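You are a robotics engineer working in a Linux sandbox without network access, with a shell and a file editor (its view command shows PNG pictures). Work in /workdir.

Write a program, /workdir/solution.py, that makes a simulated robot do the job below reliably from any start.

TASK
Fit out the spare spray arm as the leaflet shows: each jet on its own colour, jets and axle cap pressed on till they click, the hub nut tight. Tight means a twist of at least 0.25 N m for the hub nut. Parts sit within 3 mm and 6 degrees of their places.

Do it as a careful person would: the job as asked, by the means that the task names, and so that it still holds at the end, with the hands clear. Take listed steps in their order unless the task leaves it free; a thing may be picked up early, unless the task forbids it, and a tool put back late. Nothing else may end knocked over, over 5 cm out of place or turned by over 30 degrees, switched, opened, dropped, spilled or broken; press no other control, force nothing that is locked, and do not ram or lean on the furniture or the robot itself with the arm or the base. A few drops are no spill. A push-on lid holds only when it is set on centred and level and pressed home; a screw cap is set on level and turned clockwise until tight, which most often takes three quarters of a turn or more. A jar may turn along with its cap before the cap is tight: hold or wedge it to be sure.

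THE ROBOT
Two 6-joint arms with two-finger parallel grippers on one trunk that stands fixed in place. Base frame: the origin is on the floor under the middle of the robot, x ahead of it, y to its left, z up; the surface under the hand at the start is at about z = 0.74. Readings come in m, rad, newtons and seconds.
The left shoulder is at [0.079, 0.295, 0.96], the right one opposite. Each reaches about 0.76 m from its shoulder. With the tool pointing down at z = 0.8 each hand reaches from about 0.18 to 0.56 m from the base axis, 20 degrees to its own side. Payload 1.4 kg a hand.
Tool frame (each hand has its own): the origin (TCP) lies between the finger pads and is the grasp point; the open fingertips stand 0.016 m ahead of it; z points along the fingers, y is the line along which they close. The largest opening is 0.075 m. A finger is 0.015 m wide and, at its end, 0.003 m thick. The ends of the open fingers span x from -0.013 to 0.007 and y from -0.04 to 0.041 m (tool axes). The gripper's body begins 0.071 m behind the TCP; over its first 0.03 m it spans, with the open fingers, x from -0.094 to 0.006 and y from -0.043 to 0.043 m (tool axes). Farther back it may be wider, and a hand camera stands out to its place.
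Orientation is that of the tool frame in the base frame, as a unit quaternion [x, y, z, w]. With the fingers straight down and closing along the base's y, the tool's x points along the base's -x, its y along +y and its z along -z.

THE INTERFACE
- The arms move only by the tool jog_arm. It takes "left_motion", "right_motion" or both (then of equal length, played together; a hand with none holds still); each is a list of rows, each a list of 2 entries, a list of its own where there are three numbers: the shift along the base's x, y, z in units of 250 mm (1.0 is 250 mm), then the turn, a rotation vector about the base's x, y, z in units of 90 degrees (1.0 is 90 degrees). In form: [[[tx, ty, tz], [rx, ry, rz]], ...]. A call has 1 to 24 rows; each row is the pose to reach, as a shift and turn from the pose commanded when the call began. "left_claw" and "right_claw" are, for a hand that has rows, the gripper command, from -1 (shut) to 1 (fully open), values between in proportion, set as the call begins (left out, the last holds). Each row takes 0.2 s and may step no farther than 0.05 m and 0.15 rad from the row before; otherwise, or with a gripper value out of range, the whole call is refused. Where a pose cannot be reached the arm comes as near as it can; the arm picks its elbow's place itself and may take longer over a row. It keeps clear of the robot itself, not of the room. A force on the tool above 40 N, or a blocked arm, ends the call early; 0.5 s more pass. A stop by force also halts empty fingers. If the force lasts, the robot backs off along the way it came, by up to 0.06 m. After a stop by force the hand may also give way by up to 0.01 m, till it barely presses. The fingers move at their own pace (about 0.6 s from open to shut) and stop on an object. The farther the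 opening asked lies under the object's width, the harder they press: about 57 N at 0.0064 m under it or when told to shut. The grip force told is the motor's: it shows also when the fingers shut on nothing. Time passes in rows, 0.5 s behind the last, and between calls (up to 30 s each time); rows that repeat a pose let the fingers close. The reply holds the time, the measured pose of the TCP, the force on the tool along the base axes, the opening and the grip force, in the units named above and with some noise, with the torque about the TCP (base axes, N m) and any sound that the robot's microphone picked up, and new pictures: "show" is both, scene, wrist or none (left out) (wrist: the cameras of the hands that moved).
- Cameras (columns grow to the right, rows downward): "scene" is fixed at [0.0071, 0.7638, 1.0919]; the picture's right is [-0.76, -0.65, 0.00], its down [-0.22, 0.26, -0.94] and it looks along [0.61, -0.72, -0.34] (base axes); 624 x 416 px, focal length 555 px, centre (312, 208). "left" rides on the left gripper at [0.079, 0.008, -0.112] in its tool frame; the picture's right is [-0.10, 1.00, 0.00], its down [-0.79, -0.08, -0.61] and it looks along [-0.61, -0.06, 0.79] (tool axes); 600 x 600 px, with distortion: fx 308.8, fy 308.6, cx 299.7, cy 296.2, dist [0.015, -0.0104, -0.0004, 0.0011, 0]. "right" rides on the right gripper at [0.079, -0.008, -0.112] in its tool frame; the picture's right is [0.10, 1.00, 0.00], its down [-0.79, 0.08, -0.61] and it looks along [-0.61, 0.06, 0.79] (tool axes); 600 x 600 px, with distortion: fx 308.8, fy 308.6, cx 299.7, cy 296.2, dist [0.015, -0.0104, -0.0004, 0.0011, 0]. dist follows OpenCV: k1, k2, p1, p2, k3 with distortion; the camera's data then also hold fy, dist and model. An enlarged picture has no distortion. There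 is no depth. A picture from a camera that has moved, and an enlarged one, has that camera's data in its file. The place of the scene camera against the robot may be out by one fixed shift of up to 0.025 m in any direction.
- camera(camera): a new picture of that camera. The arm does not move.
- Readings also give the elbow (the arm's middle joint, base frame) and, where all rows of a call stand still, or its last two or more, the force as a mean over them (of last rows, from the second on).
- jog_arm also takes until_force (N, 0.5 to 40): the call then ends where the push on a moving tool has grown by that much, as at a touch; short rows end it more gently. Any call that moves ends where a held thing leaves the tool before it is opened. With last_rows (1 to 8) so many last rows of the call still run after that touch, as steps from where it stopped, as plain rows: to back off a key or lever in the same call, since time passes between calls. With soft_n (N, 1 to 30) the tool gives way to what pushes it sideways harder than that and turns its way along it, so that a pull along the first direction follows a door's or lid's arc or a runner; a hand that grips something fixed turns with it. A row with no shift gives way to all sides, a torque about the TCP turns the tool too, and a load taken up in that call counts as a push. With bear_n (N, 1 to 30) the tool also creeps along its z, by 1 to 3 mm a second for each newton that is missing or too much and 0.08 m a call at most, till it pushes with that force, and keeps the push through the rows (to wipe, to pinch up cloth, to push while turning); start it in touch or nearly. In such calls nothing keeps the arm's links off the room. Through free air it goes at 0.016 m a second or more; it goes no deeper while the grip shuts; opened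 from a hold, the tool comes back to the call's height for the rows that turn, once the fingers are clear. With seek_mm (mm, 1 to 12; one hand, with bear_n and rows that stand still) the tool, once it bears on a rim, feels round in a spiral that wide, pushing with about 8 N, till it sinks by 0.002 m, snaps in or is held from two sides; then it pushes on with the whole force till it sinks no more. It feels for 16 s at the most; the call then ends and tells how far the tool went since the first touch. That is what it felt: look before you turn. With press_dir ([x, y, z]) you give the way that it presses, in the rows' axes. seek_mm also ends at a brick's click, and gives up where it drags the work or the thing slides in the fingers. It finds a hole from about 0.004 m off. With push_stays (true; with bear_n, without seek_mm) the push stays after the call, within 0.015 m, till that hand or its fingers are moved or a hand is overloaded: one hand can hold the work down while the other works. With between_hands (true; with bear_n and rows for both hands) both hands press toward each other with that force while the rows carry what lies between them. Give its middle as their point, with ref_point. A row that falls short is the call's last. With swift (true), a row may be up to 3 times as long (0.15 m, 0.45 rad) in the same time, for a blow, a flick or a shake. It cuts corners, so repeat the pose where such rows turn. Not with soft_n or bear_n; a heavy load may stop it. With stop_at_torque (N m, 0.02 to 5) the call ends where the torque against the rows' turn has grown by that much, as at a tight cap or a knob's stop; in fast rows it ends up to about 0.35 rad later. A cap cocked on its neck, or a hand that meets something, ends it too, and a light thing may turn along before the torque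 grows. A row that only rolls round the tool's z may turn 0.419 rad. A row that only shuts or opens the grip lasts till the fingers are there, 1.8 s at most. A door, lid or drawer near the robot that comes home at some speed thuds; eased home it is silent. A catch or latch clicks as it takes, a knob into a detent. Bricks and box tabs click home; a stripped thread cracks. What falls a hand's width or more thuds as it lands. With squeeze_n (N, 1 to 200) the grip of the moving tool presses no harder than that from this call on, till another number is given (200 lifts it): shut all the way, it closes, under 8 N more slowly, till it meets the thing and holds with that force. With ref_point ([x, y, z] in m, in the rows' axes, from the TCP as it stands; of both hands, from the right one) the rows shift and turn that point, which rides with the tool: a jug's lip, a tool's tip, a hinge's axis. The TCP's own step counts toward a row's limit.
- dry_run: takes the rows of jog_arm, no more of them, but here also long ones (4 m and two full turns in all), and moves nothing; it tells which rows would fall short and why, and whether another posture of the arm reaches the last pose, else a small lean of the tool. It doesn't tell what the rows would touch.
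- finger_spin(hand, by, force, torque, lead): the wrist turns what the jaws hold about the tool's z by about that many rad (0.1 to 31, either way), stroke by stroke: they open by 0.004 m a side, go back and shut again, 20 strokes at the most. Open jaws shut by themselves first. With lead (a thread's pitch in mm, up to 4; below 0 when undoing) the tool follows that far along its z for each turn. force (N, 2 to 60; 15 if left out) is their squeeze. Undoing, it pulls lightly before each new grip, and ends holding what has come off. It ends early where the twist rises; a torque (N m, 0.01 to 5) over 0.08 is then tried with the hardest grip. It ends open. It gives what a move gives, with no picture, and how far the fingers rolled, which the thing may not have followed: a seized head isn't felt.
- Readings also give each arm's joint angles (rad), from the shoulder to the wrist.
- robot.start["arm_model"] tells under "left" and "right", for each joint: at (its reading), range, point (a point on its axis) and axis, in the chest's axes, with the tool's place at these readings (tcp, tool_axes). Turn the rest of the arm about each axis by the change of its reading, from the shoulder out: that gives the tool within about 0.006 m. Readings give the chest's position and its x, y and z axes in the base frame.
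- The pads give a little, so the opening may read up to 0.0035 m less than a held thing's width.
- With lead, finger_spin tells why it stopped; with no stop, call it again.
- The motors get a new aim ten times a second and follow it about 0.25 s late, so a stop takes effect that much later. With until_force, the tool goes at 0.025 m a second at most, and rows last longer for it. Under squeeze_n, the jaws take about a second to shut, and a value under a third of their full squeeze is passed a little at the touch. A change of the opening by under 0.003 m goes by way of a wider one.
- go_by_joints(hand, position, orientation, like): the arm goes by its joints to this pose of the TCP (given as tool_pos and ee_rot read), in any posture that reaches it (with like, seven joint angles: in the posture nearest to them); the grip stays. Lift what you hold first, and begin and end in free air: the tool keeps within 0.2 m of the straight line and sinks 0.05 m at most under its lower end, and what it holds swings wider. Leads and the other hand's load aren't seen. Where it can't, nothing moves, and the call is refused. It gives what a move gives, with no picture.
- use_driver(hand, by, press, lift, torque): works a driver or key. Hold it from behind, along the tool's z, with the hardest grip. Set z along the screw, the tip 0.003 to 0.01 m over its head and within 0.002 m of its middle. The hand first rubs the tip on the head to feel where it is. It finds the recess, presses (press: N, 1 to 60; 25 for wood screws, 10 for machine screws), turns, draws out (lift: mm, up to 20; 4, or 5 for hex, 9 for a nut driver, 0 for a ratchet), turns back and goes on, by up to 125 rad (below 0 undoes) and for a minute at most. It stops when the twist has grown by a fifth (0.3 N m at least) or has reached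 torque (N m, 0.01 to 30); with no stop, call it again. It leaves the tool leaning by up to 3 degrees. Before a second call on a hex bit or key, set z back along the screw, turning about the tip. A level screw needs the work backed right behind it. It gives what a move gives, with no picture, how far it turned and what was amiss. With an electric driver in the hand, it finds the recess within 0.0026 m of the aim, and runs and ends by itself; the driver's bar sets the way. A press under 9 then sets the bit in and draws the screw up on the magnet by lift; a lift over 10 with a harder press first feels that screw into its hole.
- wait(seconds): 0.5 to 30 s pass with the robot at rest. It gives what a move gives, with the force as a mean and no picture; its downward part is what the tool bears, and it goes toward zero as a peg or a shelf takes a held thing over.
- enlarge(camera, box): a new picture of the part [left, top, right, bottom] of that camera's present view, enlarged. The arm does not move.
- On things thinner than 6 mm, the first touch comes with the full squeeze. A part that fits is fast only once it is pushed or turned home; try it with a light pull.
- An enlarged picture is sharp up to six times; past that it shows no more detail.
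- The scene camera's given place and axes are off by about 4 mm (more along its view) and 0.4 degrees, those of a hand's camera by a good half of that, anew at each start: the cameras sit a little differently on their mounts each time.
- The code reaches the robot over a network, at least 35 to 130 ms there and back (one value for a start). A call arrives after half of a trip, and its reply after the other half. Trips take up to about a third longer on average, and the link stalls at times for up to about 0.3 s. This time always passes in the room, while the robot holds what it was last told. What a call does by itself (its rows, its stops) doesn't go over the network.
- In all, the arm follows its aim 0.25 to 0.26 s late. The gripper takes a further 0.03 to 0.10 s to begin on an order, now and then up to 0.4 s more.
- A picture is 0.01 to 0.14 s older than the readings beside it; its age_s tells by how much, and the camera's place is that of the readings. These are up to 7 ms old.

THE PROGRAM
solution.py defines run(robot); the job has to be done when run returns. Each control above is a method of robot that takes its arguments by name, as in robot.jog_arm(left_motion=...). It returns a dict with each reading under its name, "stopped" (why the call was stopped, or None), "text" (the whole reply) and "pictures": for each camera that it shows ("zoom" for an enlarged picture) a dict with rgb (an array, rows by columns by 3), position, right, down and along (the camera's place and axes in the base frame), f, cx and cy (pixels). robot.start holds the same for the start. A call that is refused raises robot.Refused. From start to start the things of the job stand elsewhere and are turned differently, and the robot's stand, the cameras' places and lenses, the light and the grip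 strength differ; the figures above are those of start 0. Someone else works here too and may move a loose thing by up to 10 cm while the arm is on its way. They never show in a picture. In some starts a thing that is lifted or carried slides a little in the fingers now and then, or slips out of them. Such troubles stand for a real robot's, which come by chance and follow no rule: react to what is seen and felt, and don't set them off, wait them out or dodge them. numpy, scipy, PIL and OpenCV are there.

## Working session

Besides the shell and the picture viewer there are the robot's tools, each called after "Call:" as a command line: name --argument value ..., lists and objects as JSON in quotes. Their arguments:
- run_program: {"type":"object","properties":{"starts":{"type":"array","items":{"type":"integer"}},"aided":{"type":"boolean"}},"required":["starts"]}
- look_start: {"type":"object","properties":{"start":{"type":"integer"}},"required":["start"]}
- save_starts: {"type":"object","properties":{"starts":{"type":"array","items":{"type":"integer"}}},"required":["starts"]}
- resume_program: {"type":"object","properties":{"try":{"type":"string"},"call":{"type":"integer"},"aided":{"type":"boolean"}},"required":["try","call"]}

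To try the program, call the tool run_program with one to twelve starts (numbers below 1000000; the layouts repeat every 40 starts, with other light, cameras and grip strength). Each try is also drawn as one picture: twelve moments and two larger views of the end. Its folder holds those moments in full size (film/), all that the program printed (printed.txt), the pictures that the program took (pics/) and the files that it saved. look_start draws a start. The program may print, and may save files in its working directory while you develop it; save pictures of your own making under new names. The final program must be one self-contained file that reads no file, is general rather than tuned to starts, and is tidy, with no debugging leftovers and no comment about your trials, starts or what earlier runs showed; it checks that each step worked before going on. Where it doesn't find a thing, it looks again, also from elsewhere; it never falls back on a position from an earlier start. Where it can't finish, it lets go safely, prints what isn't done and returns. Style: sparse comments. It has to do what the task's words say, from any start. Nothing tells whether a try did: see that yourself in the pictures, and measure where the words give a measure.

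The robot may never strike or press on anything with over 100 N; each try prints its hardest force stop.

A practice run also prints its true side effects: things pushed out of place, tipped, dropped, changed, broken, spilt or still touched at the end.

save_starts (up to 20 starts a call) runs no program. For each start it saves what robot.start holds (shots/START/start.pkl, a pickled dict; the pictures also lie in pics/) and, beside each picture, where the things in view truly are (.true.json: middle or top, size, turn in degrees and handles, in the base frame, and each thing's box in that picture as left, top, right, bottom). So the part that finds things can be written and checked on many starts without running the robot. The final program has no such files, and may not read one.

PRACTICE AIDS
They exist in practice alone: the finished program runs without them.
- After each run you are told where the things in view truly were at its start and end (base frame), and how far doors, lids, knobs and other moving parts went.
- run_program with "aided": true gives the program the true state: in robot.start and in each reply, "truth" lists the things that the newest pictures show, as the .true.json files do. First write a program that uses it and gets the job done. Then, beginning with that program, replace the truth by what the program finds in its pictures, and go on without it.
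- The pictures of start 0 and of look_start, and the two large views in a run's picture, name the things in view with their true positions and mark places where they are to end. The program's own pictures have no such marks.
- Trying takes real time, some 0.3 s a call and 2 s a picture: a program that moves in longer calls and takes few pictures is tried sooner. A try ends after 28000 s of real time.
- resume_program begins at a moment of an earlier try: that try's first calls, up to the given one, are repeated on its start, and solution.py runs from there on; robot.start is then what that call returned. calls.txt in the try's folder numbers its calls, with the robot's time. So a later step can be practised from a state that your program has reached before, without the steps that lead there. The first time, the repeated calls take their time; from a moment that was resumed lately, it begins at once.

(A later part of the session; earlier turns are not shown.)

```bash
cd /workdir; cat src/f_job.py
```

```text
# ---------------------------------------------------------------- the job

LEANS = np.r_[np.arange(-25, 46, 5), 48, 51, 53, 55] * DEG
SLIDES = np.arange(-7.5, 5.1, 2.5) * MM
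FLEX = 0.25 * MM  # per newton: what the arm gives upward beyond its readings
SNUG, TIGHT = 0.38, 0.45  # N m beyond the joints' friction


def openings(shape):
    """The finger gaps for holding a part, for letting go of it and for coming down on it."""
    return shape.width, shape.width + 0.009, min(0.075, 2 * shape.radius + 0.013)


class Job:
    def __init__(self, robot):
        self.calibration = Calibration()
        self.hands = [Hand(robot, name, self.calibration) for name in ("left", "right")]
        self.bench = Bench(self.calibration)
        self.active = None
        self.lost_at = None
        self.sweeps = 0
        self.failed_grips = []

    # ---- looking

    def park(self, hand):
        yaw = 45 * DEG * hand.side
        hand.travel((shoulder(hand.side) + 0.31 * about_z(yaw)[:, 0], tool_rotation(yaw)), self.bench.room())

    def use(self, hand):
        """Only one hand is over the table at a time."""
        if self.active not in (None, hand):
            self.park(self.active)
        self.active = hand
        return hand

    def nearest_hand(self, point):
        return min(self.hands, key=lambda hand: hand.distance(point))

    def look_at(self, hand, point, height=0.28, aside=0.0):
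        room = self.bench.room()
        pose = hand.vantage(point, height, room, aside)
        if pose is None:
            return None
        try:
            self.use(hand).travel(pose, room, opening=None if hand.load else 0.075)
        except Setback:
            hand.check_load()
        return hand.look()

    def sight_arm(self, view, expected=True):
        """Updates the calibration from a view; returns the spray arm's pose for that hand, or None."""
        hand, seats = view.hand, self.bench.seats
        hand.correct(view)
        if hand.load:
            part = hand.carried()
            view.hide_part(part.shape, part.pos, part.axis)
        pos, rot = self.calibration.arm_pose()
        fit = expected and fit_arm(view, pos, rot, seats, 0.02)
        if not fit or fit.support < 0.7:
            fits = [fit] + [fit_arm(view, pos, about_z(by * DEG) @ rot, seats, 0.02, 0.012) for by in (-3, 0, 3) if expected]
            fit = spot_arm(view, seats) or max(filter(None, fits), key=lambda f: f.support, default=None)
        return self.calibration.update(hand.side, view.reading, view, fit) if fit else None

    def sweep_for_arm(self, hand):
        """Views from high up, until one shows the spray arm; returns them and its rough place."""
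        views = []
        for heading, radius in (-35, 0.36), (-10, 0.4), (-55, 0.36), (-30, 0.27), (-60, 0.42), (15, 0.33):
            yaw = heading * DEG * hand.side
            pose = shoulder(hand.side) + radius * about_z(yaw)[:, 0], tool_rotation(yaw)
            self.use(hand).travel(hand.nearest_in_reach(*pose), self.bench.room(), opening=None if hand.load else 0.075)
            views.append(hand.look())
            fit = spot_arm(views[-1], self.bench.seats)
            if fit:
                return views, fit.pos * [1, 1, 0] + TABLE * UP
        raise Setback("the spray arm is not to be seen")

    def calibrate(self, hand):
        """Calibrates a hand on the spray arm; returns the first view that showed it, and all views."""
        hand.camera_shift, hand.gains = np.zeros(3), np.ones(3)
        views, hub = self.sweep_for_arm(hand)
        first = views[-1]
        views += filter(None, [self.look_at(hand, hub + [x, y * hand.side, 0])
                               for x, y in ((-0.17, 0.14), (-0.17, 0.4), (0.14, 0.42), (0.14, 0.2))])
        hand.camera_shift = camera_shift(views)
        for view in views:
            self.sight_arm(view, expected=False)
        for y, aside in (0.05, 0), (0.1, 40), (0.1, -40):
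            view = self.look_at(hand, hub + [0, y * hand.side, 0], 0.2, aside * DEG * hand.side)
            if view:
                self.sight_arm(view)
                views.append(view)
        hand.gains = white_balance(map(hand.correct, views), self.calibration.arm_pose())
        return first, [hand.wide] + views

    def arm_still_as_in(self, view):
        views = view.hand.correct(view), self.sweep_for_arm(view.hand)[0][-1]
        stubs = [placed(STUBS, (fit.pos, fit.rot)) for fit in (spot_arm(each, self.bench.seats) for each in views) if fit]
        return len(stubs) == 2 and norm((stubs[0] - stubs[1])[:, :2], axis=1).max() < 0.008

    def survey(self):
        """Calibrates the hands, anew if the spray arm was moved meanwhile, and charts the table."""
        for hand in self.hands:
            self.park(hand)
        for _ in range(3):
            self.calibration.reset()
            (first, right_views), (_, left_views) = map(self.calibrate, self.hands[::-1])
            if self.arm_still_as_in(first):
                break
        self.bench.chart([view.hand.correct(view) for view in right_views + left_views])

    def candidates(self, seat, least):
        """The sightings that may be a part for this seat, the handiest first."""
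        parts = sorted((p for p in self.bench.parts if p.kind == seat.kind and p.weight > least),
                       key=lambda p: -p.weight)[:self.bench.still_wanted(seat.kind)]
        hand = self.nearest_hand(seat.point(self.calibration.arm_pose(), 0))
        return sorted(parts, key=lambda p: abs(hand.distance(p.pos) - 0.4) - 0.2 * p.weight
                      + 0.3 * ((p.pos[1] - self.calibration.arm_pose()[0][1]) * seat.xy[1] < 0))

    def scan_round(self, spot, seat):
        height, aside = ((0.26, 0), (0.21, 30), (0.24, -30))[self.sweeps % 3]
        view = self.look_at(self.nearest_hand(spot), np.r_[spot[:2], TABLE], height, aside * DEG)
        if view:
            self.sight_arm(view)
            self.bench.scan(view.hand.correct(view), seat.kind)

    def search(self, seat):
        """A part for this seat; looks round where one was lost or glimpsed, then all over the table."""
        arm = self.calibration.arm_pose()
        last = seat.point(arm, 0)
        if self.lost_at is not None:
            last, self.lost_at = self.lost_at, None
            self.scan_round(last, seat)
        spots = sorted(arm[0] + grid([-0.2, -0.03, 0.16], np.arange(-0.5, 0.51, 0.2) + 0.1 * (self.sweeps % 2), [0]),
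                       key=lambda spot: norm(spot - last) + 0.3 * (self.nearest_hand(spot) is not self.nearest_hand(last)))
        for spot in [part.pos for part in self.candidates(seat, 0)] + spots:
            if self.candidates(seat, 0.35) or self.sweeps > 5:
                break
            self.scan_round(spot, seat)
        else:
            self.sweeps += 1
        for part in self.candidates(seat, 0.35) or self.candidates(seat, 0):
            return part
        raise Setback(f"no {seat.kind} is to be seen")

    def hover_over(self, hand, part, stance, rise, opening):
        """Comes over a loose part so that the camera sees it past the robot's own plate."""
        room = self.bench.room()
        pos, rot = hand.nearest_in_reach(*raised(part.grip_pose(stance), rise))
        points = hand.outline([opening]) @ rot.T
        for _ in range(16):
            if behind_plate(part.hull(), pos + rot @ hand.mount()[0]).any():
                pos = pos + 0.005 * AHEAD
                pos[2] = max(pos[2], room.level_under(points + pos) - points[:, 2].min())
        self.use(hand).travel((pos, rot), room, opening=opening)

    def examine(self, hand, part):
        """Measures a loose part in a close view, however it lies."""
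        view = hand.look_closely(part.middle(), part.shape.radius + 0.02)
        found = self.bench.find_resting(view, part.kind, part.middle(), part.axis)
        if found is None or self.bench.mistaken(view, found):
            self.bench.refute(part)
            self.lost_at = part.pos
            raise Setback(f"the {part.kind} is not where it was seen")
        part.pos, part.axis, part.weight = found.pos, found.axis, 1.0
        self.bench.clear_under(part)

    def measure_load(self, hand):
        """Finds how the load sits in the fingers."""
        hand.load = Part(hand.load.kind, hand.load.pos * [1, 0, 1], unit(hand.load.axis * [1, 0, 1]))
        part = hand.carried()
        view = hand.look_closely(part.middle(), 1.3 * part.shape.radius + 0.01)
        fit = held_part(view, part.kind, part.pos, part.axis)
        if fit is None:
            raise Setback(f"the {part.kind} sits badly in the fingers")
        hand.load = Part(part.kind, (fit.pos - view.tool[0]) @ view.tool[1], fit.rot[:, 2] @ view.tool[1])

    # ---- picking up and setting down

    def seat_stances(self, hand, seat, leans, room=None):
        arm = self.calibration.arm_pose()
        spot = seat.point(arm, seat.stop + max(seat.shape.bite, 2 * MM))
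        others = (placed(np.vstack([STUBS, HUB]), arm) - spot)[:, :2]
        others = unit(others[(norm(others, axis=1) > 0.01) & (norm(others, axis=1) < 0.17)])

        def blindness(stance):
            """The gripper hides from its camera what lies beyond it."""
            return 0.3 * np.clip(3 - (others @ [np.cos(stance.yaw), np.sin(stance.yaw)] < 0.45).sum(0), 0, 3)

        return hand.stances(spot, openings(seat.shape)[1:2], room or self.bench.room_at(seat), leans,
                            rise=seat.top - seat.stop + 0.012, drawback=blindness)

    def pick_opening(self, part):
        """Beside a tray's wall the fingers come down with less to spare."""
        return openings(part.shape)[2] - 0.006 * (part.axis is UP and len(self.bench.walls_near(part)) > 0)

    def pick_stances(self, hand, part, leans, yaws=None, roll=0.0):
        spot, room = part.grip_spot(roll), self.bench.room_round(part)
        spot[2] = max(spot[2], self.bench.floor(spot) + 2.5 * MM)
        heading = bearing(spot, hand.side)
        if yaws is None and room.walls:
            square = turn_of(room.walls[0][0][1])[2] + np.arange(-180, 180, 10) * DEG
            yaws = square[np.abs(wrap(square - heading)) < 115 * DEG]
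        cramped = room.walls or spot[0] < 0.23 or hand.distance(spot) > 0.66

        def poor_hold(stance):
            return 3 * (pad_rise(stance.lean, stance.slide) / part.shape.flank) ** 2 + 40 * abs(stance.slide)

        return hand.stances(spot, np.linspace(part.width, self.pick_opening(part), 1 if roll else 3), room, leans, yaws,
                            np.arange(-3, 2, 1.5) * MM if roll else SLIDES if cramped else [0.0], roll, drawback=poor_hold)

    def plan_pick(self, part, seat, present=None):
        """Hand and stance for picking a part, and the lean for setting it down if it needs a new grip."""
        def likeness_to(other):
            return (hand is other[0]) * max(0, 1 - abs(wrap(stance.yaw - other[1].yaw)) - 2 * abs(stance.lean - other[1].lean))

        plans = []
        for hand in self.hands:
            if hand.distance(part.pos) < 0.77:
                for cost, stance, put_lean in self.carryings(hand, part, seat) if part.axis is UP else self.rightings(hand, part):
                    cost += sum(1.5 * likeness_to(grip) for grip in self.failed_grips if norm(grip[2] - part.pos) < 0.03)
                    if present:
                        cost += 1.5 * (hand is not present[0]) - 0.5 * likeness_to(present)
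                    plans.append((cost + 0.3 * (hand is not self.active), hand, stance, put_lean))
        if not plans:
            self.bench.refute(part)
            raise Setback(f"the {part.kind} is out of reach")
        return min(plans, key=lambda plan: plan[0])[1:]

    def carryings(self, hand, part, seat):
        """Ways to take an upright part to its seat, or else to a place in between."""
        seating = {stance.lean: cost for cost, stance in self.seat_stances(hand, seat, LEANS[LEANS < 41 * DEG])}
        detour = 3 + 4 * part.regrips
        for cost, stance in self.pick_stances(hand, part, LEANS):
            if seating.get(stance.lean, np.inf) < detour:
                yield cost + seating[stance.lean], stance, None
            else:
                yield cost + detour, stance, stance.lean
        # Rolled, the hand keeps its camera off the table and can lean out further.
        if hand.distance(part.pos) > 0.67 and part.width < 0.025:
            for roll in np.array([13, 19, 25]) * DEG * hand.side:
                for cost, stance in self.pick_stances(hand, part, np.arange(52, 61) * DEG, roll=roll):
                    yield cost + detour + 0.7 + 5 * roll**2, stance, 52 * DEG

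    def rightings(self, hand, part):
        """Ways to tip a fallen part up by a change of lean, or else to move it to a better place."""
        tilt, heading = angle_between(part.axis, UP), np.arctan2(part.axis[1], part.axis[0])
        # Leaning far back, the gripper's body comes down before a small part does.
        for way, limit in (1, 52 * DEG), (-1, -(56 if part.kind == "disc" else 35) * DEG):
            yaws = None if tilt > 160 * DEG else [heading + (way < 0) * np.pi]
            for cost, stance in self.pick_stances(hand, part, np.r_[-35 * DEG, -30 * DEG, LEANS], yaws):
                change = np.clip(way * (limit - stance.lean), 0, tilt)
                if tilt - change < 0.75 * np.arctan2(2 * part.shape.radius, part.shape.height):
                    cost += 4 * (tilt - change) + 8 * max(0, -stance.lean - way * change - 30 * DEG)
                elif tilt > 140 * DEG:
                    cost += 10 * (tilt - change)
                else:
                    cost, change = cost + 10, 0
                yield cost, stance, stance.lean + way * change
        if 80 * DEG < tilt < 125 * DEG:
            for cost, stance in self.pick_stances(hand, part, LEANS, heading + np.array([90, -90]) * DEG):
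                yield cost + 12, stance, stance.lean

    def pick(self, hand, part, stance):
        """From above the part: down, shut and up."""
        pose = part.grip_pose(stance)
        flat = part.shape.bite < 0 and part.grip_spot()[2] < self.bench.floor(part.pos) + 4 * MM
        slack = min(hand.leeway(*raised(pose, 0.02))[0], 0.012)
        over = hand.nearest_in_reach(*raised(pose, hand.pose()[0][2] - pose[0][2]), slack, 0.002)
        opening = openings(part.shape)[1] if stance.roll else self.pick_opening(part)
        hand.go(over, raised(pose, 0.02), raised(pose, 0.005), step=0.008, opening=opening)
        if not hand.lower(np.zeros(3), pose[0] - UP * 0.005 * flat, 0.003):
            hand.ease_off()
            if hand.pose()[0][2] > pose[0][2] + 0.004:
                raise Setback(f"the fingers came down on something beside the {part.kind}")
        pos, rot = hand.pose()
        hand.grip(0)
        axis, width = part.axis @ rot, np.ptp(part.hull() @ rot[:, 1])
        axis = unit(axis * ([1, 0, 1] if abs(axis[1]) < 0.75 else [0, 1, 0]))
        hand.load = Part(part.kind, (part.middle() - pos) @ rot * [1, 0, 1] - axis * part.shape.height / 2, axis)
< truncated lines 281-318 >
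...d.lower(np.zeros(3), pose[0] - UP * 0.012, 0.003)
        hand.ease_off()
        hand.check_load()
        part = hand.carried()
        if part.axis[2] > 0.7:
            part.pos, part.axis = np.r_[part.pos[:2], TABLE], UP
        self.bench.parts.append(part)
        self.let_go(hand, 0.03)
        return part

    def fetch(self, seat):
        """Returns a hand that holds a part for this seat in a grip fit for putting it on."""
        for _ in range(8):
            part = self.search(seat)
            hand, stance, _ = self.plan_pick(part, seat)
            seen_at = part.middle()
            self.hover_over(hand, part, stance, 0.06, openings(part.shape)[2] + 0.02)
            self.bench.scan(hand.look(), part.kind)
            if part not in self.candidates(seat, 0):
                self.lost_at = seen_at
                continue
            for _ in range(3):
                rise = max(part.hull()[:, 2].max() + 0.012, TABLE + 0.036) - part.grip_spot()[2]
                self.hover_over(hand, part, stance, rise, self.pick_opening(part))
                self.examine(hand, part)
                hand, stance, put_lean = self.plan_pick(part, seat, (hand, stance))
                if hand is self.active and norm(turn_of(part.grip_pose(stance)[1] @ hand.pose()[1].T)) < 13 * DEG:
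                    break
            else:
                continue
            self.failed_grips.append((hand, stance, part.pos))
            self.pick(hand, part, stance)
            self.failed_grips.pop()
            if put_lean is None:
                return hand
            taker = hand if part.axis is not UP else self.nearest_hand(seat.point(self.calibration.arm_pose(), 0))
            self.set_down(hand, taker, put_lean).regrips = part.regrips + (part.axis is UP)
        raise Setback(f"no {seat.kind} could be picked up")

    # ---- putting on

    def find_arm(self, hand):
        """Looks for the spray arm from farther off."""
        view = self.look_at(hand, self.calibration.arm_pose()[0] + [0, 0.05 * hand.side, 0], 0.24)
        if not (view and self.sight_arm(view)):
            self.sight_arm(self.sweep_for_arm(hand)[0][-1])

    def line_up(self, hand, seat):
        """Brings the load upright over the seat's post; returns the post's place at table height."""
        looked_round = False
        for _ in range(6):
            lean = yaw_and_lean(swing(hand.carried().axis, UP) @ hand.pose()[1])[1]
            stances = self.seat_stances(hand, seat, [lean]) or self.seat_stances(hand, seat, [lean + 2 * DEG])
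            if not stances or not -35 * DEG < lean < 55 * DEG:
                raise Setback(f"the {seat.kind} cannot be put on in this grip")
            rot = tool_rotation(*stances[0][1][:2])
            over = seat.point(self.calibration.arm_pose(), seat.top + 0.012)
            if norm(hand.at(hand.load.pos) - over) < 0.02 and norm(turn_of(rot @ hand.pose()[1].T)) < 0.3:
                hand.go((over - rot @ hand.load.pos, rot), step=0.01)
            else:
                hand.travel((over - rot @ hand.load.pos, rot), self.bench.room())
            self.measure_load(hand)
            arm = self.sight_arm(hand.look()) or looked_round and self.calibration.arm_pose()
            part, looked_round = hand.carried(), not arm
            if not arm:
                self.find_arm(hand)
            elif norm((seat.point(arm, seat.top) - part.pos)[:2]) < 0.006 and part.axis[2] > np.cos(3 * DEG):
                hand.lower(hand.load.pos, seat.point(arm, seat.top + 0.005), 0.002)
                return seat.point(self.sight_arm(hand.look()) or arm, seat.top) - UP * seat.top
        raise Setback(f"the {seat.kind} could not be lined up")

    def foot_height(self, hand, base):
        return hand.at(hand.load.pos)[2] - base[2] + FLEX * max(hand.force[2], 0)

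    def push_home(self, hand, seat, base):
        """Sinks the load down the post and leaves it there; if it is held up, lifts it off and returns False."""
        def clicked():
            return seat.clicks and ("snap" in hand.sounds or "click" in hand.sounds)

        bottom = base + UP * (seat.stop - 0.012)
        hand.lower(hand.load.pos, bottom, 0.003, until=clicked)
        if seat.clicks and not clicked() and self.foot_height(hand, base) < seat.top - 0.002:
            hand.lower(hand.load.pos, bottom, 0.003, force=22, until=clicked)
        hand.check_load()
        seat.clicked = clicked()
        if seat.clicked:
            hand.lower(hand.load.pos, bottom, 0.002)
        elif not -0.007 < self.foot_height(hand, base) - seat.stop < min(0.011, (seat.top - seat.stop) / 2):
            hand.ease_off()
            hand.shift(UP * (seat.top + 0.008 - self.foot_height(hand, base)), step=0.005)
            return False
        self.let_go(hand, seat.top - seat.stop + 0.025)
        seat.filled, seat.level = True, seat.stop
        return True

    def put_on(self, hand, seat):
        for aim in np.array([(0, 0, 0), (0, 0, 0), (1, 0, 0), (-1, 0, 0), (0, 1, 0), (0, -1, 0)]) * MM:
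            base = self.line_up(hand, seat) + about_z(yaw_and_lean(hand.pose()[1])[0]) @ aim
            hand.sounds, seat.tried = "", True
            hand.lower(hand.load.pos, base + UP * (seat.top + 0.001), 0.002)
            if self.push_home(hand, seat, base):
                return
        raise Setback(f"the {seat.kind} would not go on")

    def height_on(self, hand, seat, arm):
        """How high the foot of the part on the seat's post is, or None if none shows."""
        view = hand.look_closely(seat.point(arm, (seat.foot + seat.top + seat.shape.height) / 2), seat.shape.radius + 0.022)
        fit = part_on_post(view, seat.kind, seat.point(arm, seat.foot), seat.top - seat.foot)
        return fit and fit.pos[2] - seat.point(arm, 0)[2]

    def inspect(self, seat):
        """The hand that looked at a seat, and the height of the part there or None."""
        hand, misses = self.active, 0
        for aside in None, 0, 30, -30, 0:
            if aside is None:
                view = hand and hand.look()
            else:
                point = seat.point(self.calibration.arm_pose(), 0)
                hand = self.nearest_hand(point)
                view = self.look_at(hand, point, 0.21, aside * DEG)
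            arm = view and self.sight_arm(view)
            if arm and view.sees(seat.point(arm, seat.foot)):
                height = self.height_on(hand, seat, arm)
                misses += not height
                if height or misses > seat.filled and aside is not None:
                    return hand, height
            elif aside == -30:
                self.find_arm(hand)
        raise Setback("the spray arm is not to be seen")

    def take_hold(self, hand, part, stance):
        """Grips a part that sits on the spray arm."""
        pose = part.grip_pose(stance)
        hand.go(raised(pose, max(0.005, hand.pose()[0][2] - pose[0][2])), raised(pose, 0.005), step=0.008)
        hand.lower(np.zeros(3), pose[0], 0.003)
        hand.ease_off()
        pos, rot = hand.pose()
        hand.grip(0)
        if hand.gap < 0.6 * part.shape.width:
            raise Setback(f"the fingers missed the {part.kind}")
        return Part(part.kind, (part.pos - pos) @ rot, UP @ rot)

    def hover_at(self, hand, seat, stance, room):
        """Comes over a part on its post with open fingers; returns it as this hand finds it."""
        for _ in range(2):
            over = seat.point(self.calibration.arm_pose(), max(seat.top, seat.level + seat.shape.height) + 0.012)
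            hand.travel(grip_pose(over, *stance), room, opening=openings(seat.shape)[2])
            arm = self.sight_arm(hand.look())
            moved = norm((seat.point(arm, 0) - over)[:2]) if arm else np.inf
            if moved < 0.006:
                return Part(seat.kind, seat.point(arm, seat.level))
            if moved > 0.02:
                break
        raise Setback("the spray arm is not where it was")

    def press_again(self, hand, seat):
        for _, stance in self.seat_stances(hand, seat, LEANS)[:1]:
            part = self.hover_at(hand, seat, stance, self.bench.room())
            hand.load, hand.sounds = self.take_hold(hand, part, stance), ""
            seat.filled = False
            if not self.push_home(hand, seat, part.pos - UP * seat.level):
                self.put_on(hand, seat)

    def fill(self, seat):
        """Works at a seat until its part is seen to be home."""
        troubles, pressed = [], False
        for attempt in range(1, 28):
            try:
                if attempt % 7 == 0:
                    self.survey()
                hand, height = self.inspect(seat) if seat.tried else (None, None)
                seat.tried = seat.filled = bool(height or seat.clicked)
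                if not seat.filled:
                    self.put_on(self.fetch(seat), seat)
                elif seat.clicked or height < seat.stop + 0.003 and (pressed or not seat.clicks):
                    if seat.stop > seat.foot:
                        seat.level = height
                        self.tighten(seat)
                    seat.done, seat.level = True, seat.foot
                    return
                else:
                    pressed, seat.level = True, height
                    self.press_again(hand, seat)
            except Setback as setback:
                troubles.append(str(setback))
                self.free_hands()
        raise Setback("; ".join(dict.fromkeys(troubles)) or f"the {seat.kind} does not sit right")

    def free_hands(self):
        for hand in self.hands:
            hand.ease_off()
            if hand.holds():
                with suppress(Setback):
                    self.set_down(hand, hand)
            if hand.holds():
                hand.lower(np.zeros(3), hand.pose()[0] - 0.15 * UP, 0.004)
            if hand.load:
                self.lost_at = hand.pose()[0]
                self.let_go(hand, 0.02)

    # ---- the nut

    def plan_strokes(self, hand, seat, room):
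        """The lean and the widest range of yaws in which the hand can turn the nut."""
        spot = seat.point(self.calibration.arm_pose(), seat.stop)
        yaws = bearing(spot, hand.side) + np.arange(-90, 91, 10) * DEG
        points, best = hand.outline([0.055]), (0, None)
        for lean in np.arange(0, 46, 5) * DEG:
            poses = [grip_pose(spot, yaw, lean) for yaw in yaws]
            costs = [hand.strain(pose, raised(pose, 0.03)) + room.cost(points @ pose[1].T + pose[0]) for pose in poses]
            for i, j in grid(*[np.arange(len(yaws))] * 2):
                if 2 < j - i <= 11 and max(costs[i:j + 1]) < 0.35:
                    score = 3 + yaws[j] - yaws[i] - 2 * lean - 0.1 * abs(yaws[i] + yaws[j]) - 2 * max(costs[i:j + 1])
                    best = max(best, (score, (lean, yaws[j], yaws[i])), key=lambda b: b[0])
        if best[1] is None:
            raise Setback("there is no room to turn the nut")
        return best[1]

    def hold_arm(self, helper):
        """Holds the spray arm down by the jet at the helper's end."""
        arm, end = self.calibration.arm_pose(), self.bench.seats[0 if helper.side > 0 else len(STUBS) - 1]
        heights = self.bench.room_at(end).heights
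        paint(heights, arm[0] + circle(0.115, 0, 24)[0], 0.4)
        for _, stance in self.seat_stances(helper, end, LEANS, Room(heights)):
            self.take_hold(helper, self.hover_at(helper, end, stance, self.bench.room()), stance)
            return helper.shift(-UP * 0.002)
        raise Setback("there is no room to hold the spray arm")

    def tighten(self, seat):
        """One hand holds the spray arm; the other turns the nut."""
        hand = self.nearest_hand(self.calibration.arm_pose()[0])
        helper = self.use(self.hands[hand is self.hands[0]])
        try:
            self.hold_arm(helper)
            heights = self.bench.room_at(seat).heights
            paint(heights, helper.outline([0.02]) @ helper.pose()[1].T + helper.pose()[0], 0.4)
            lean, first, last = self.plan_strokes(hand, seat, Room(heights))
            nut = self.hover_at(hand, seat, Stance(first, lean), Room(np.maximum(heights, self.bench.heights())))
            self.turn_nut(hand, seat, nut, lean, first, last)
        finally:
            for each in hand, helper:
                each.glide([each.reading], opening=each.gap + 0.012)
                each.shift(UP * 0.03, step=0.01)
                self.park(each)
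            self.active = None

    def turn_nut(self, hand, seat, nut, lean, first, last):
        home, idle = nut.pos, [0.15]
        for _ in range(40):
            self.take_hold(hand, nut, Stance(first, lean))
            twist = self.stroke(hand, nut.pos, home, first - last, np.median(idle) + TIGHT)
            yaw = yaw_and_lean(hand.pose()[1])[0]
            hand.glide([hand.reading], opening=0.056)
            if twist < np.median(idle) + TIGHT:
                idle.append(np.clip(twist, 0, 0.3))
            elif seat.level < seat.foot + 0.003:
                return
            hand.go(*[raised(nut.grip_pose(Stance(back, lean)), 0.005)
                      for back in np.linspace(yaw, first, 2 + int(abs(first - yaw) / 0.11))])
            arm = self.sight_arm(hand.look()) or self.calibration.arm_pose()
            height = self.height_on(hand, seat, arm)
            if not height:
                raise Setback("the nut is not to be seen on the hub")
            nut, seat.level = Part("nut", seat.point(arm, height)), height
        raise Setback("the nut does not get tight")

    def stroke(self, hand, centre, home, angle, twist):
        """Turns the gripped nut clockwise, easing it toward home, up to that twist; returns the twist felt."""
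        pos, rot = true_pose(*hand.command, hand.side, self.calibration.errors(hand.side))
        drift = np.clip(home - centre, -0.004, 0.004) * [1, 1, 0]

        def turned(by):
            return hand.motor(centre + about_z(-by) @ (pos - centre) + drift * by / angle - UP * 0.002, about_z(-by) @ rot)

        if hand.glide([turned(by) for by in np.linspace(0, angle, 1 + int(angle / 0.09))[1:]], stop_at_torque=SNUG):
            by = wrap(yaw_and_lean(rot)[0] - yaw_and_lean(hand.pose()[1])[0])
            for by in np.arange(by + 0.03, min(by + 0.4, angle + 0.1), 0.03):
                if hand.play([turned(by)] * 3) or hand.moment[2] >= twist:
                    break
        return hand.moment[2]

    def work(self):
        self.survey()
        for seat in self.bench.seats:
            self.fill(seat)

    def withdraw(self):
        self.free_hands()
        self.use(None)


def run(robot):
    job = Job(robot)
    try:
        job.work()
    except Setback as setback:
        print(f"Not done: {', '.join(seat.kind for seat in job.bench.seats if not seat.done)} ({setback}).")
    try:
        job.withdraw()
    except Setback as setback:
        print(f"The hands may not be clear ({setback}).")
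```

```bash
cd /workdir; cat src/a_geometry.py src/b_shapes.py
```

```text
"""Fits out the spare spray arm in the leaflet's order, guided by the hand cameras."""
from collections import namedtuple
from contextlib import suppress
from copy import copy

import cv2
import numpy as np
from scipy.ndimage import gaussian_filter1d
from scipy.spatial.transform import Rotation

MM = 1e-3
DEG = np.pi / 180
AHEAD, _, UP = np.eye(3)
TABLE = 0.74
norm = np.linalg.norm


def turn(vector):
    return cv2.Rodrigues(np.asarray(vector, float))[0]


def turn_of(matrix):
    return Rotation.from_matrix(matrix).as_rotvec()


def about_z(angle):
    return turn([0, 0, angle])


def unit(v):
    return v / np.maximum(norm(v, axis=-1, keepdims=True), 1e-12)


def wrap(angle):
    return (angle + np.pi) % (2 * np.pi) - np.pi


def angle_between(a, b):
    return np.arctan2(norm(np.cross(a, b)), a @ b)


def swing(a, b):
    """The shortest rotation that takes direction a to direction b."""
    return turn(unit(np.cross(a, b) + [1e-9, 0, 0]) * angle_between(a, b))


def between(start, end, t):
    return start[0] + t * (end[0] - start[0]), turn(t * turn_of(end[1] @ start[1].T)) @ start[1]


def grid(*axes):
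    return np.stack(np.meshgrid(*axes, indexing="ij"), -1).reshape(-1, len(axes))


# ---------------------------------------------------------------- kinematics

UPPER_ARM, FOREARM, WRIST, ELBOW_BEND = 0.264, 0.2522, 0.074, 0.2402
TOOL = np.array([0.044, 0.0, 0.1663])
JOINT_RANGE = np.array([[-2.583, 3.019], [-1.536, 2.059], [0.035, 3.054],
                        [-1.536, 1.536], [0.035, 3.107], [-2.059, 2.059]])


def shoulder(side):
    return np.array([0.06, 0.3 * side, 0.96])


def tool_rotation(yaw, lean=0.0):
    """Fingers down, then swung forward by lean about the level line along which they close."""
    return about_z(yaw) @ turn([0, np.pi - lean, 0])


def yaw_and_lean(rot):
    yaw = np.arctan2(-rot[0, 1], rot[1, 1])
    return yaw, np.arctan2(rot[:, 2] @ about_z(yaw)[:, 0], -rot[2, 2])


def bearing(pos, side):
    d = pos - shoulder(side)
    return np.arctan2(d[1], d[0])


def forward(q, side):
    pitches = np.array([q[1], q[1] + q[2] - ELBOW_BEND, q[1] + q[2] + q[3]])
    links = np.array([UPPER_ARM, FOREARM, WRIST])
    base = about_z(-side * q[0])
    rot = (base @ turn([0, pitches[2], 0]) @ turn([side * (np.pi / 2 - q[4]), 0, 0])
           @ about_z(-side * q[5]))
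    wrist = base @ [0.02 + links @ np.sin(pitches), 0, links @ np.cos(pitches)]
    return shoulder(side) + wrist + rot @ TOOL, rot


def solve(pos, rot, side):
    """Joint angles for a tool pose, and by how much the arm stays short of its full stretch."""
    w = pos - rot @ TOOL - shoulder(side)
    heading = np.arctan2(w[1], w[0])
    m = about_z(-heading) @ rot
    pitch = np.arctan2(m[0, 2], m[2, 2]) % (2 * np.pi)
    out = np.hypot(w[0], w[1]) - 0.02 - WRIST * np.sin(pitch)
    up = w[2] - WRIST * np.cos(pitch)
    c = np.clip((out**2 + up**2 - UPPER_ARM**2 - FOREARM**2) / (2 * UPPER_ARM * FOREARM), -1, 1)
    elbow = np.arccos(c)
    lift = np.arctan2(out, up) - np.arctan2(FOREARM * np.sin(elbow), UPPER_ARM + FOREARM * c)
    q = np.array([-side * heading, lift, elbow + ELBOW_BEND, pitch - lift - elbow - ELBOW_BEND,
                  np.pi / 2 + side * np.arcsin(m[1, 2]), -side * np.arctan2(m[1, 0], m[1, 1])])
    return q, UPPER_ARM + FOREARM - np.hypot(out, up)


def gravity_load(q):
    """Rough gravity torques on the three pitch joints."""
    upper = UPPER_ARM * np.sin(q[1])
    fore = FOREARM * np.sin(q[1] + q[2] - ELBOW_BEND)
    hand = 0.12 * np.sin(q[1] + q[2] + q[3])
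    return 9.8 * np.array([2.65 * upper + 1.6 * fore + hand, 1.6 * fore + hand, hand])


# An arm's errors: six joint offsets, its mount's turn and shift, and the sag of three joints.
ERROR_MEAN = np.array([0] * 12 + [0.8, 2.5, 5]) * 1e-3
ERROR_SPREAD = np.array([15, 12, 15, 40, 40, 50, 8, 12, 3, 12, 8, 5, 0.6, 3, 5]) * 1e-3
BACKLASH = np.array([1.2, 1.2, 1.5, 2.5, 2.5, 2.5]) * 1e-3


def joint_errors(q, errors):
    return errors[:6] + np.r_[0, errors[12:] * gravity_load(q), 0, 0]


def true_pose(pos, rot, side, errors):
    q = solve(pos, rot, side)[0]
    p, r = forward(q + joint_errors(q, errors), side)
    p += pos - forward(q, side)[0]
    mount = turn(errors[6:9])
    return shoulder(side) + errors[9:12] + mount @ (p - shoulder(side)), mount @ r


def motor_pose(pos, rot, side, errors):
    p, r = pos, rot
    for _ in range(4):
        got, got_rot = true_pose(p, r, side, errors)
        p, r = p + pos - got, rot @ got_rot.T @ r
    return p, r


# Balls (x, y, z, radius) round the open hand that the robot keeps off its own body.
GUARD = np.array([(x, sign * y, z, radius) for sign in (1, 0, -1) for x, y, z, radius in (
    (-8, 40, 16, 13), (6, 40, 16, 13), (-32, 45, -14, 13), (-90, 60, -60, 17), (-45, 60, -60, 17),
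    (3, 60, -60, 17), (86, 6, -124, 27), (-44, 0, -130, 50), (-44, 0, -170, 50))]) * MM
PLATE_MIDDLE, PLATE_HALF = np.array([0, 0, 0.8255]), np.array([0.153, 0.428, 0.0285])
SHOULDER_RADIUS = 0.048


def leeway(pos, rot, side):
    """How far a motor pose keeps from full stretch, from the joint stops and from the robot's body."""
    q, slack = solve(pos, rot, side)
    balls = GUARD[:, :3] @ rot.T + pos
    to_plate = norm(np.maximum(np.abs(balls - PLATE_MIDDLE) - PLATE_HALF, 0), axis=1)
    to_shoulder = norm((balls - shoulder(side))[:, :2], axis=1) - SHOULDER_RADIUS
    return np.array([slack, np.minimum(q - JOINT_RANGE[:, 0], JOINT_RANGE[:, 1] - q).min() - 0.03,
                     (np.minimum(to_plate, to_shoulder) - GUARD[:, 3]).min()])


def behind_plate(points, eye):
    """Which points the plate that carries the arms hides from eye."""
    top = PLATE_MIDDLE[2] + PLATE_HALF[2]
    crossing = eye + (points - eye) * np.clip((eye[2] - top) / (eye[2] - TABLE), 0, 1)
    return (np.abs(crossing[..., :2]) < PLATE_HALF[:2] + 0.024).all(-1)


def pace(start, end, side, step, swivel):
    """Rows from one motor pose to another. A nearly straight elbow goes slowly, or the arm strays from its readings."""
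    least = max(norm(end[0] - start[0]) / step, norm(turn_of(end[1] @ start[1].T)) / swivel, 0.01)
    ts = np.linspace(0, 1, 3 + int(8 * least))
    elbow = np.interp([solve(*between(start, end, t), side)[0][2] for t in ts], [0, 1, 1.2], [0, 46, 49])
    rows = np.r_[0, np.cumsum(np.maximum(np.abs(np.diff(elbow)), least * ts[1]))]
    return [between(start, end, t) for t in np.interp(np.linspace(0, rows[-1], 1 + int(np.ceil(rows[-1]))), rows, ts)[1:]]


# ---------------------------------------------------------------- shapes

def circle(radius, z, angles):
    """Points and tangents of a level circle; angles may be a count."""
    if np.isscalar(angles):
        angles = np.linspace(0, 2 * np.pi, angles, endpoint=False)
    c, s = np.cos(angles), np.sin(angles)
    return np.stack([radius * c, radius * s, z + 0 * c], 1), np.stack([-s, c, 0 * c], 1)


def behind_post(points, eye, radius, top):
    """Which points an upright post at the origin hides from eye."""
    rays = eye - points
    nearest = -(points * rays)[:, :2].sum(1) / (rays[:, :2] ** 2).sum(1).clip(1e-9)
    steps = np.minimum(nearest, (top - points[:, 2]) / rays[:, 2].clip(1e-6))
    return (steps > 0) & (norm((points + rays * steps[:, None])[:, :2], axis=1) < radius)


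class Shape:
    """A round part. Its outline of (radius, height) in mm runs up the outside and down the bore.

    It is gripped across width, with the fingertips bite above its foot. Fallen, it may lie at one of the tilts.
    """

    def __init__(self, outline, width, bite, tilts, rough=0.0, reversible=False):
        self.outline = np.array(outline) * MM
        self.faces = np.roll(self.outline, -1, 0) - self.outline
        self.radius, self.height = self.outline.max(0)
        self.bore = self.outline[:, 0].min()
        self.lip = np.flatnonzero(self.outline[:, 1] == self.height)[-1]
        self.width, self.bite, self.rough = width * MM, bite * MM, rough * MM
        self.tilts, self.reversible = tilts, reversible
        self.flank = self.outline[self.outline[:, 0] > self.width / 2 - 0.5 * MM, 1].max() - self.bite
        corners = np.round(self.outline * 1e4).astype(np.int32)
        self.section = cv2.erode(cv2.fillPoly(np.zeros((200, 300), np.uint8), [corners], 1, offset=(0, 10)),
                                 np.ones((5, 5)))

    def covers(self, points, eye):
        """Which points the part hides from eye, all in its own frame."""
        rays = unit(eye - points)
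        nearest = ((self.height / 2 * UP - points) * rays).sum(1, keepdims=True)
        steps = nearest + np.linspace(-1, 1, 70) * np.hypot(self.radius, self.height / 2)
        along = points[:, None] + rays[:, None] * steps.clip(0.5 * MM)[..., None]
        rows, columns = along[..., 2] * 1e4 + 10.5, np.hypot(along[..., 0], along[..., 1]) * 1e4 + 0.5
        return self.section[rows.clip(0, 199).astype(int), columns.clip(0, 299).astype(int)].any(1)

    def facing(self, i, eye, angles):
        """How squarely a face looks at eye, as a cosine."""
        (r, z), (dr, dz) = self.outline[i], unit(self.faces[i])
        return (dz * (eye[0] * np.cos(angles) + eye[1] * np.sin(angles) - r) - dr * (eye[2] - z)) / norm(eye)

    def edges(self, eye, post=0.0):
        """Points and tangents of the silhouettes and creases that show from eye; a post that high may fill the bore."""
        far, heading = np.hypot(eye[0], eye[1]), np.arctan2(eye[1], eye[0])
        edges = []
        for i in range(self.lip if post else len(self.outline)):
            (r, z), (dr, dz) = self.outline[i], self.faces[i]
            count = max(12, int(64 * r / self.radius)) if r else 0
            angles = heading + np.linspace(0, 2 * np.pi, count, endpoint=False)
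            below, above = self.facing(i - 1, eye, angles) > 0, self.facing(i, eye, angles) > 0
            sharp = unit(self.faces[i]) @ unit(self.faces[i - 1]) < 0.6
            edges.append(circle(r, z, angles[(below ^ above) | (below & sharp)]))
            graze = (r + dr * (eye[2] - z) / dz) / far if dz > 2 * MM else 1
            if abs(graze) < 1:
                steps = max(1, int(10 * dz / self.radius))
                t = (np.arange(steps)[:, None] + 0.5) / steps
                for a in heading + np.arccos(graze), heading - np.arccos(graze):
                    along = about_z(a) @ [dr, 0, dz]
                    edges.append((about_z(a) @ [r, 0, z] + t * along, unit(along) + 0 * t))
        points, tangents = (np.vstack(e) for e in zip(*edges))
        seen = ~self.covers(points, eye)
        if post and self.bore > 5 * MM:
            seen &= ~behind_post(points, eye, self.bore, post)
        return points[seen], tangents[seen]

    def skin(self, eye):
        """Points on the outer faces that show from eye."""
        points = []
        for i, (r, z) in enumerate(self.outline + self.faces / 2):
            if i < self.lip or i == len(self.outline) - 1:
                angles = np.linspace(0, 2 * np.pi, 2 + int(80 * r * norm(self.faces[i]) / self.radius**2))
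                points.append(circle(r, z, angles[self.facing(i, eye, angles) > 0.25])[0])
        return np.vstack(points)

    def hull(self, pos, axis):
        points = np.vstack([circle(r, z, 16)[0] for r, z in self.outline[:self.lip]])
        return points @ swing(UP, axis).T + pos


def ring(radius, bore, height, bevel):
    low, high = bevel, height - bevel
    return [(radius - bevel, 0), (radius, low), (radius, high), (radius - bevel, height),
            (bore + bevel, height), (bore, high), (bore, low), (bore + bevel, 0)]


JET = Shape([(8, 0), (8, 10.9), (7, 12.6), (5, 16), (2.1, 16), (2.1, 10), (4.2, 10), (4.2, 0.8)], 16, 3, [90, 118])
SHAPES = {
    "red jet": JET, "blue jet": JET, "yellow jet": JET,
    "seal": Shape(ring(19.8, 12.45, 5.9, 1.45), 40, -0.5, [22], reversible=True),
    "bush": Shape([(22, 0), (22, 3), (17.5, 3), (17.5, 12), (12.5, 12), (12.5, 0)], 35, 5.5, [22, 115, 158]),
    "nut": Shape(ring(20.65, 12.1, 17.8, 1.5), 42, 4.5, [22, 90], rough=0.5, reversible=True),
    "washer": Shape(ring(12.95, 5.4, 4.5, 0.45), 26, -0.5, [28], reversible=True),
    "disc": Shape([(27.9, 0), (27.9, 9), (20, 11.3), (10, 13.2), (5.45, 13.4), (5.45, 0)], 56, 2, [18, 165]),
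    "cap": Shape([(11, 0), (11, 12), (9, 15), (0, 15), (0, 10), (3.9, 10), (3.9, 0)], 22, 3.5, [90]),
}

# The spray arm in its own frame: origin under the hub, y along it toward the end with four stubs.
STUBS = np.array([(0, 195), (3, 155), (-4, 115), (6, 72), (-6, -60), (5, -97), (0, -197.5)]) * MM
STUB_KINDS = [c + " jet" for c in ("red", "blue", "yellow", "blue", "yellow", "blue", "red")]
HUB, AXLE = np.zeros(2), np.array([0, -150]) * MM
DECK, STUB_TOP, HUB_TOP, AXLE_TOP = 16 * MM, 26.2 * MM, 53.2 * MM, 47 * MM
RING_RADIUS, DOT_RADIUS, MOUTH_RADIUS = 10 * MM, 1.8 * MM, 7.8 * MM
POSTS = (HUB, 12 * MM, HUB_TOP), (AXLE, 5 * MM, AXLE_TOP)

FINGER = np.array([(-39.1, 0.9, -24.1), (-7.7, 0, 15.9), (5.2, 0, 15.9), (6.4, 2.3, 15.9),
                   (6.6, 7, -11.8), (7, 20.3, -44.6)]) * MM

TINTS = {"red jet": (1, -0.5, -0.5), "blue jet": (-0.7, -0.3, 1), "yellow jet": (0.5, 0.5, -1),
         "dark": (-0.33, -0.33, -0.33), "tray": (-1.2, 1.8, 0)}
```

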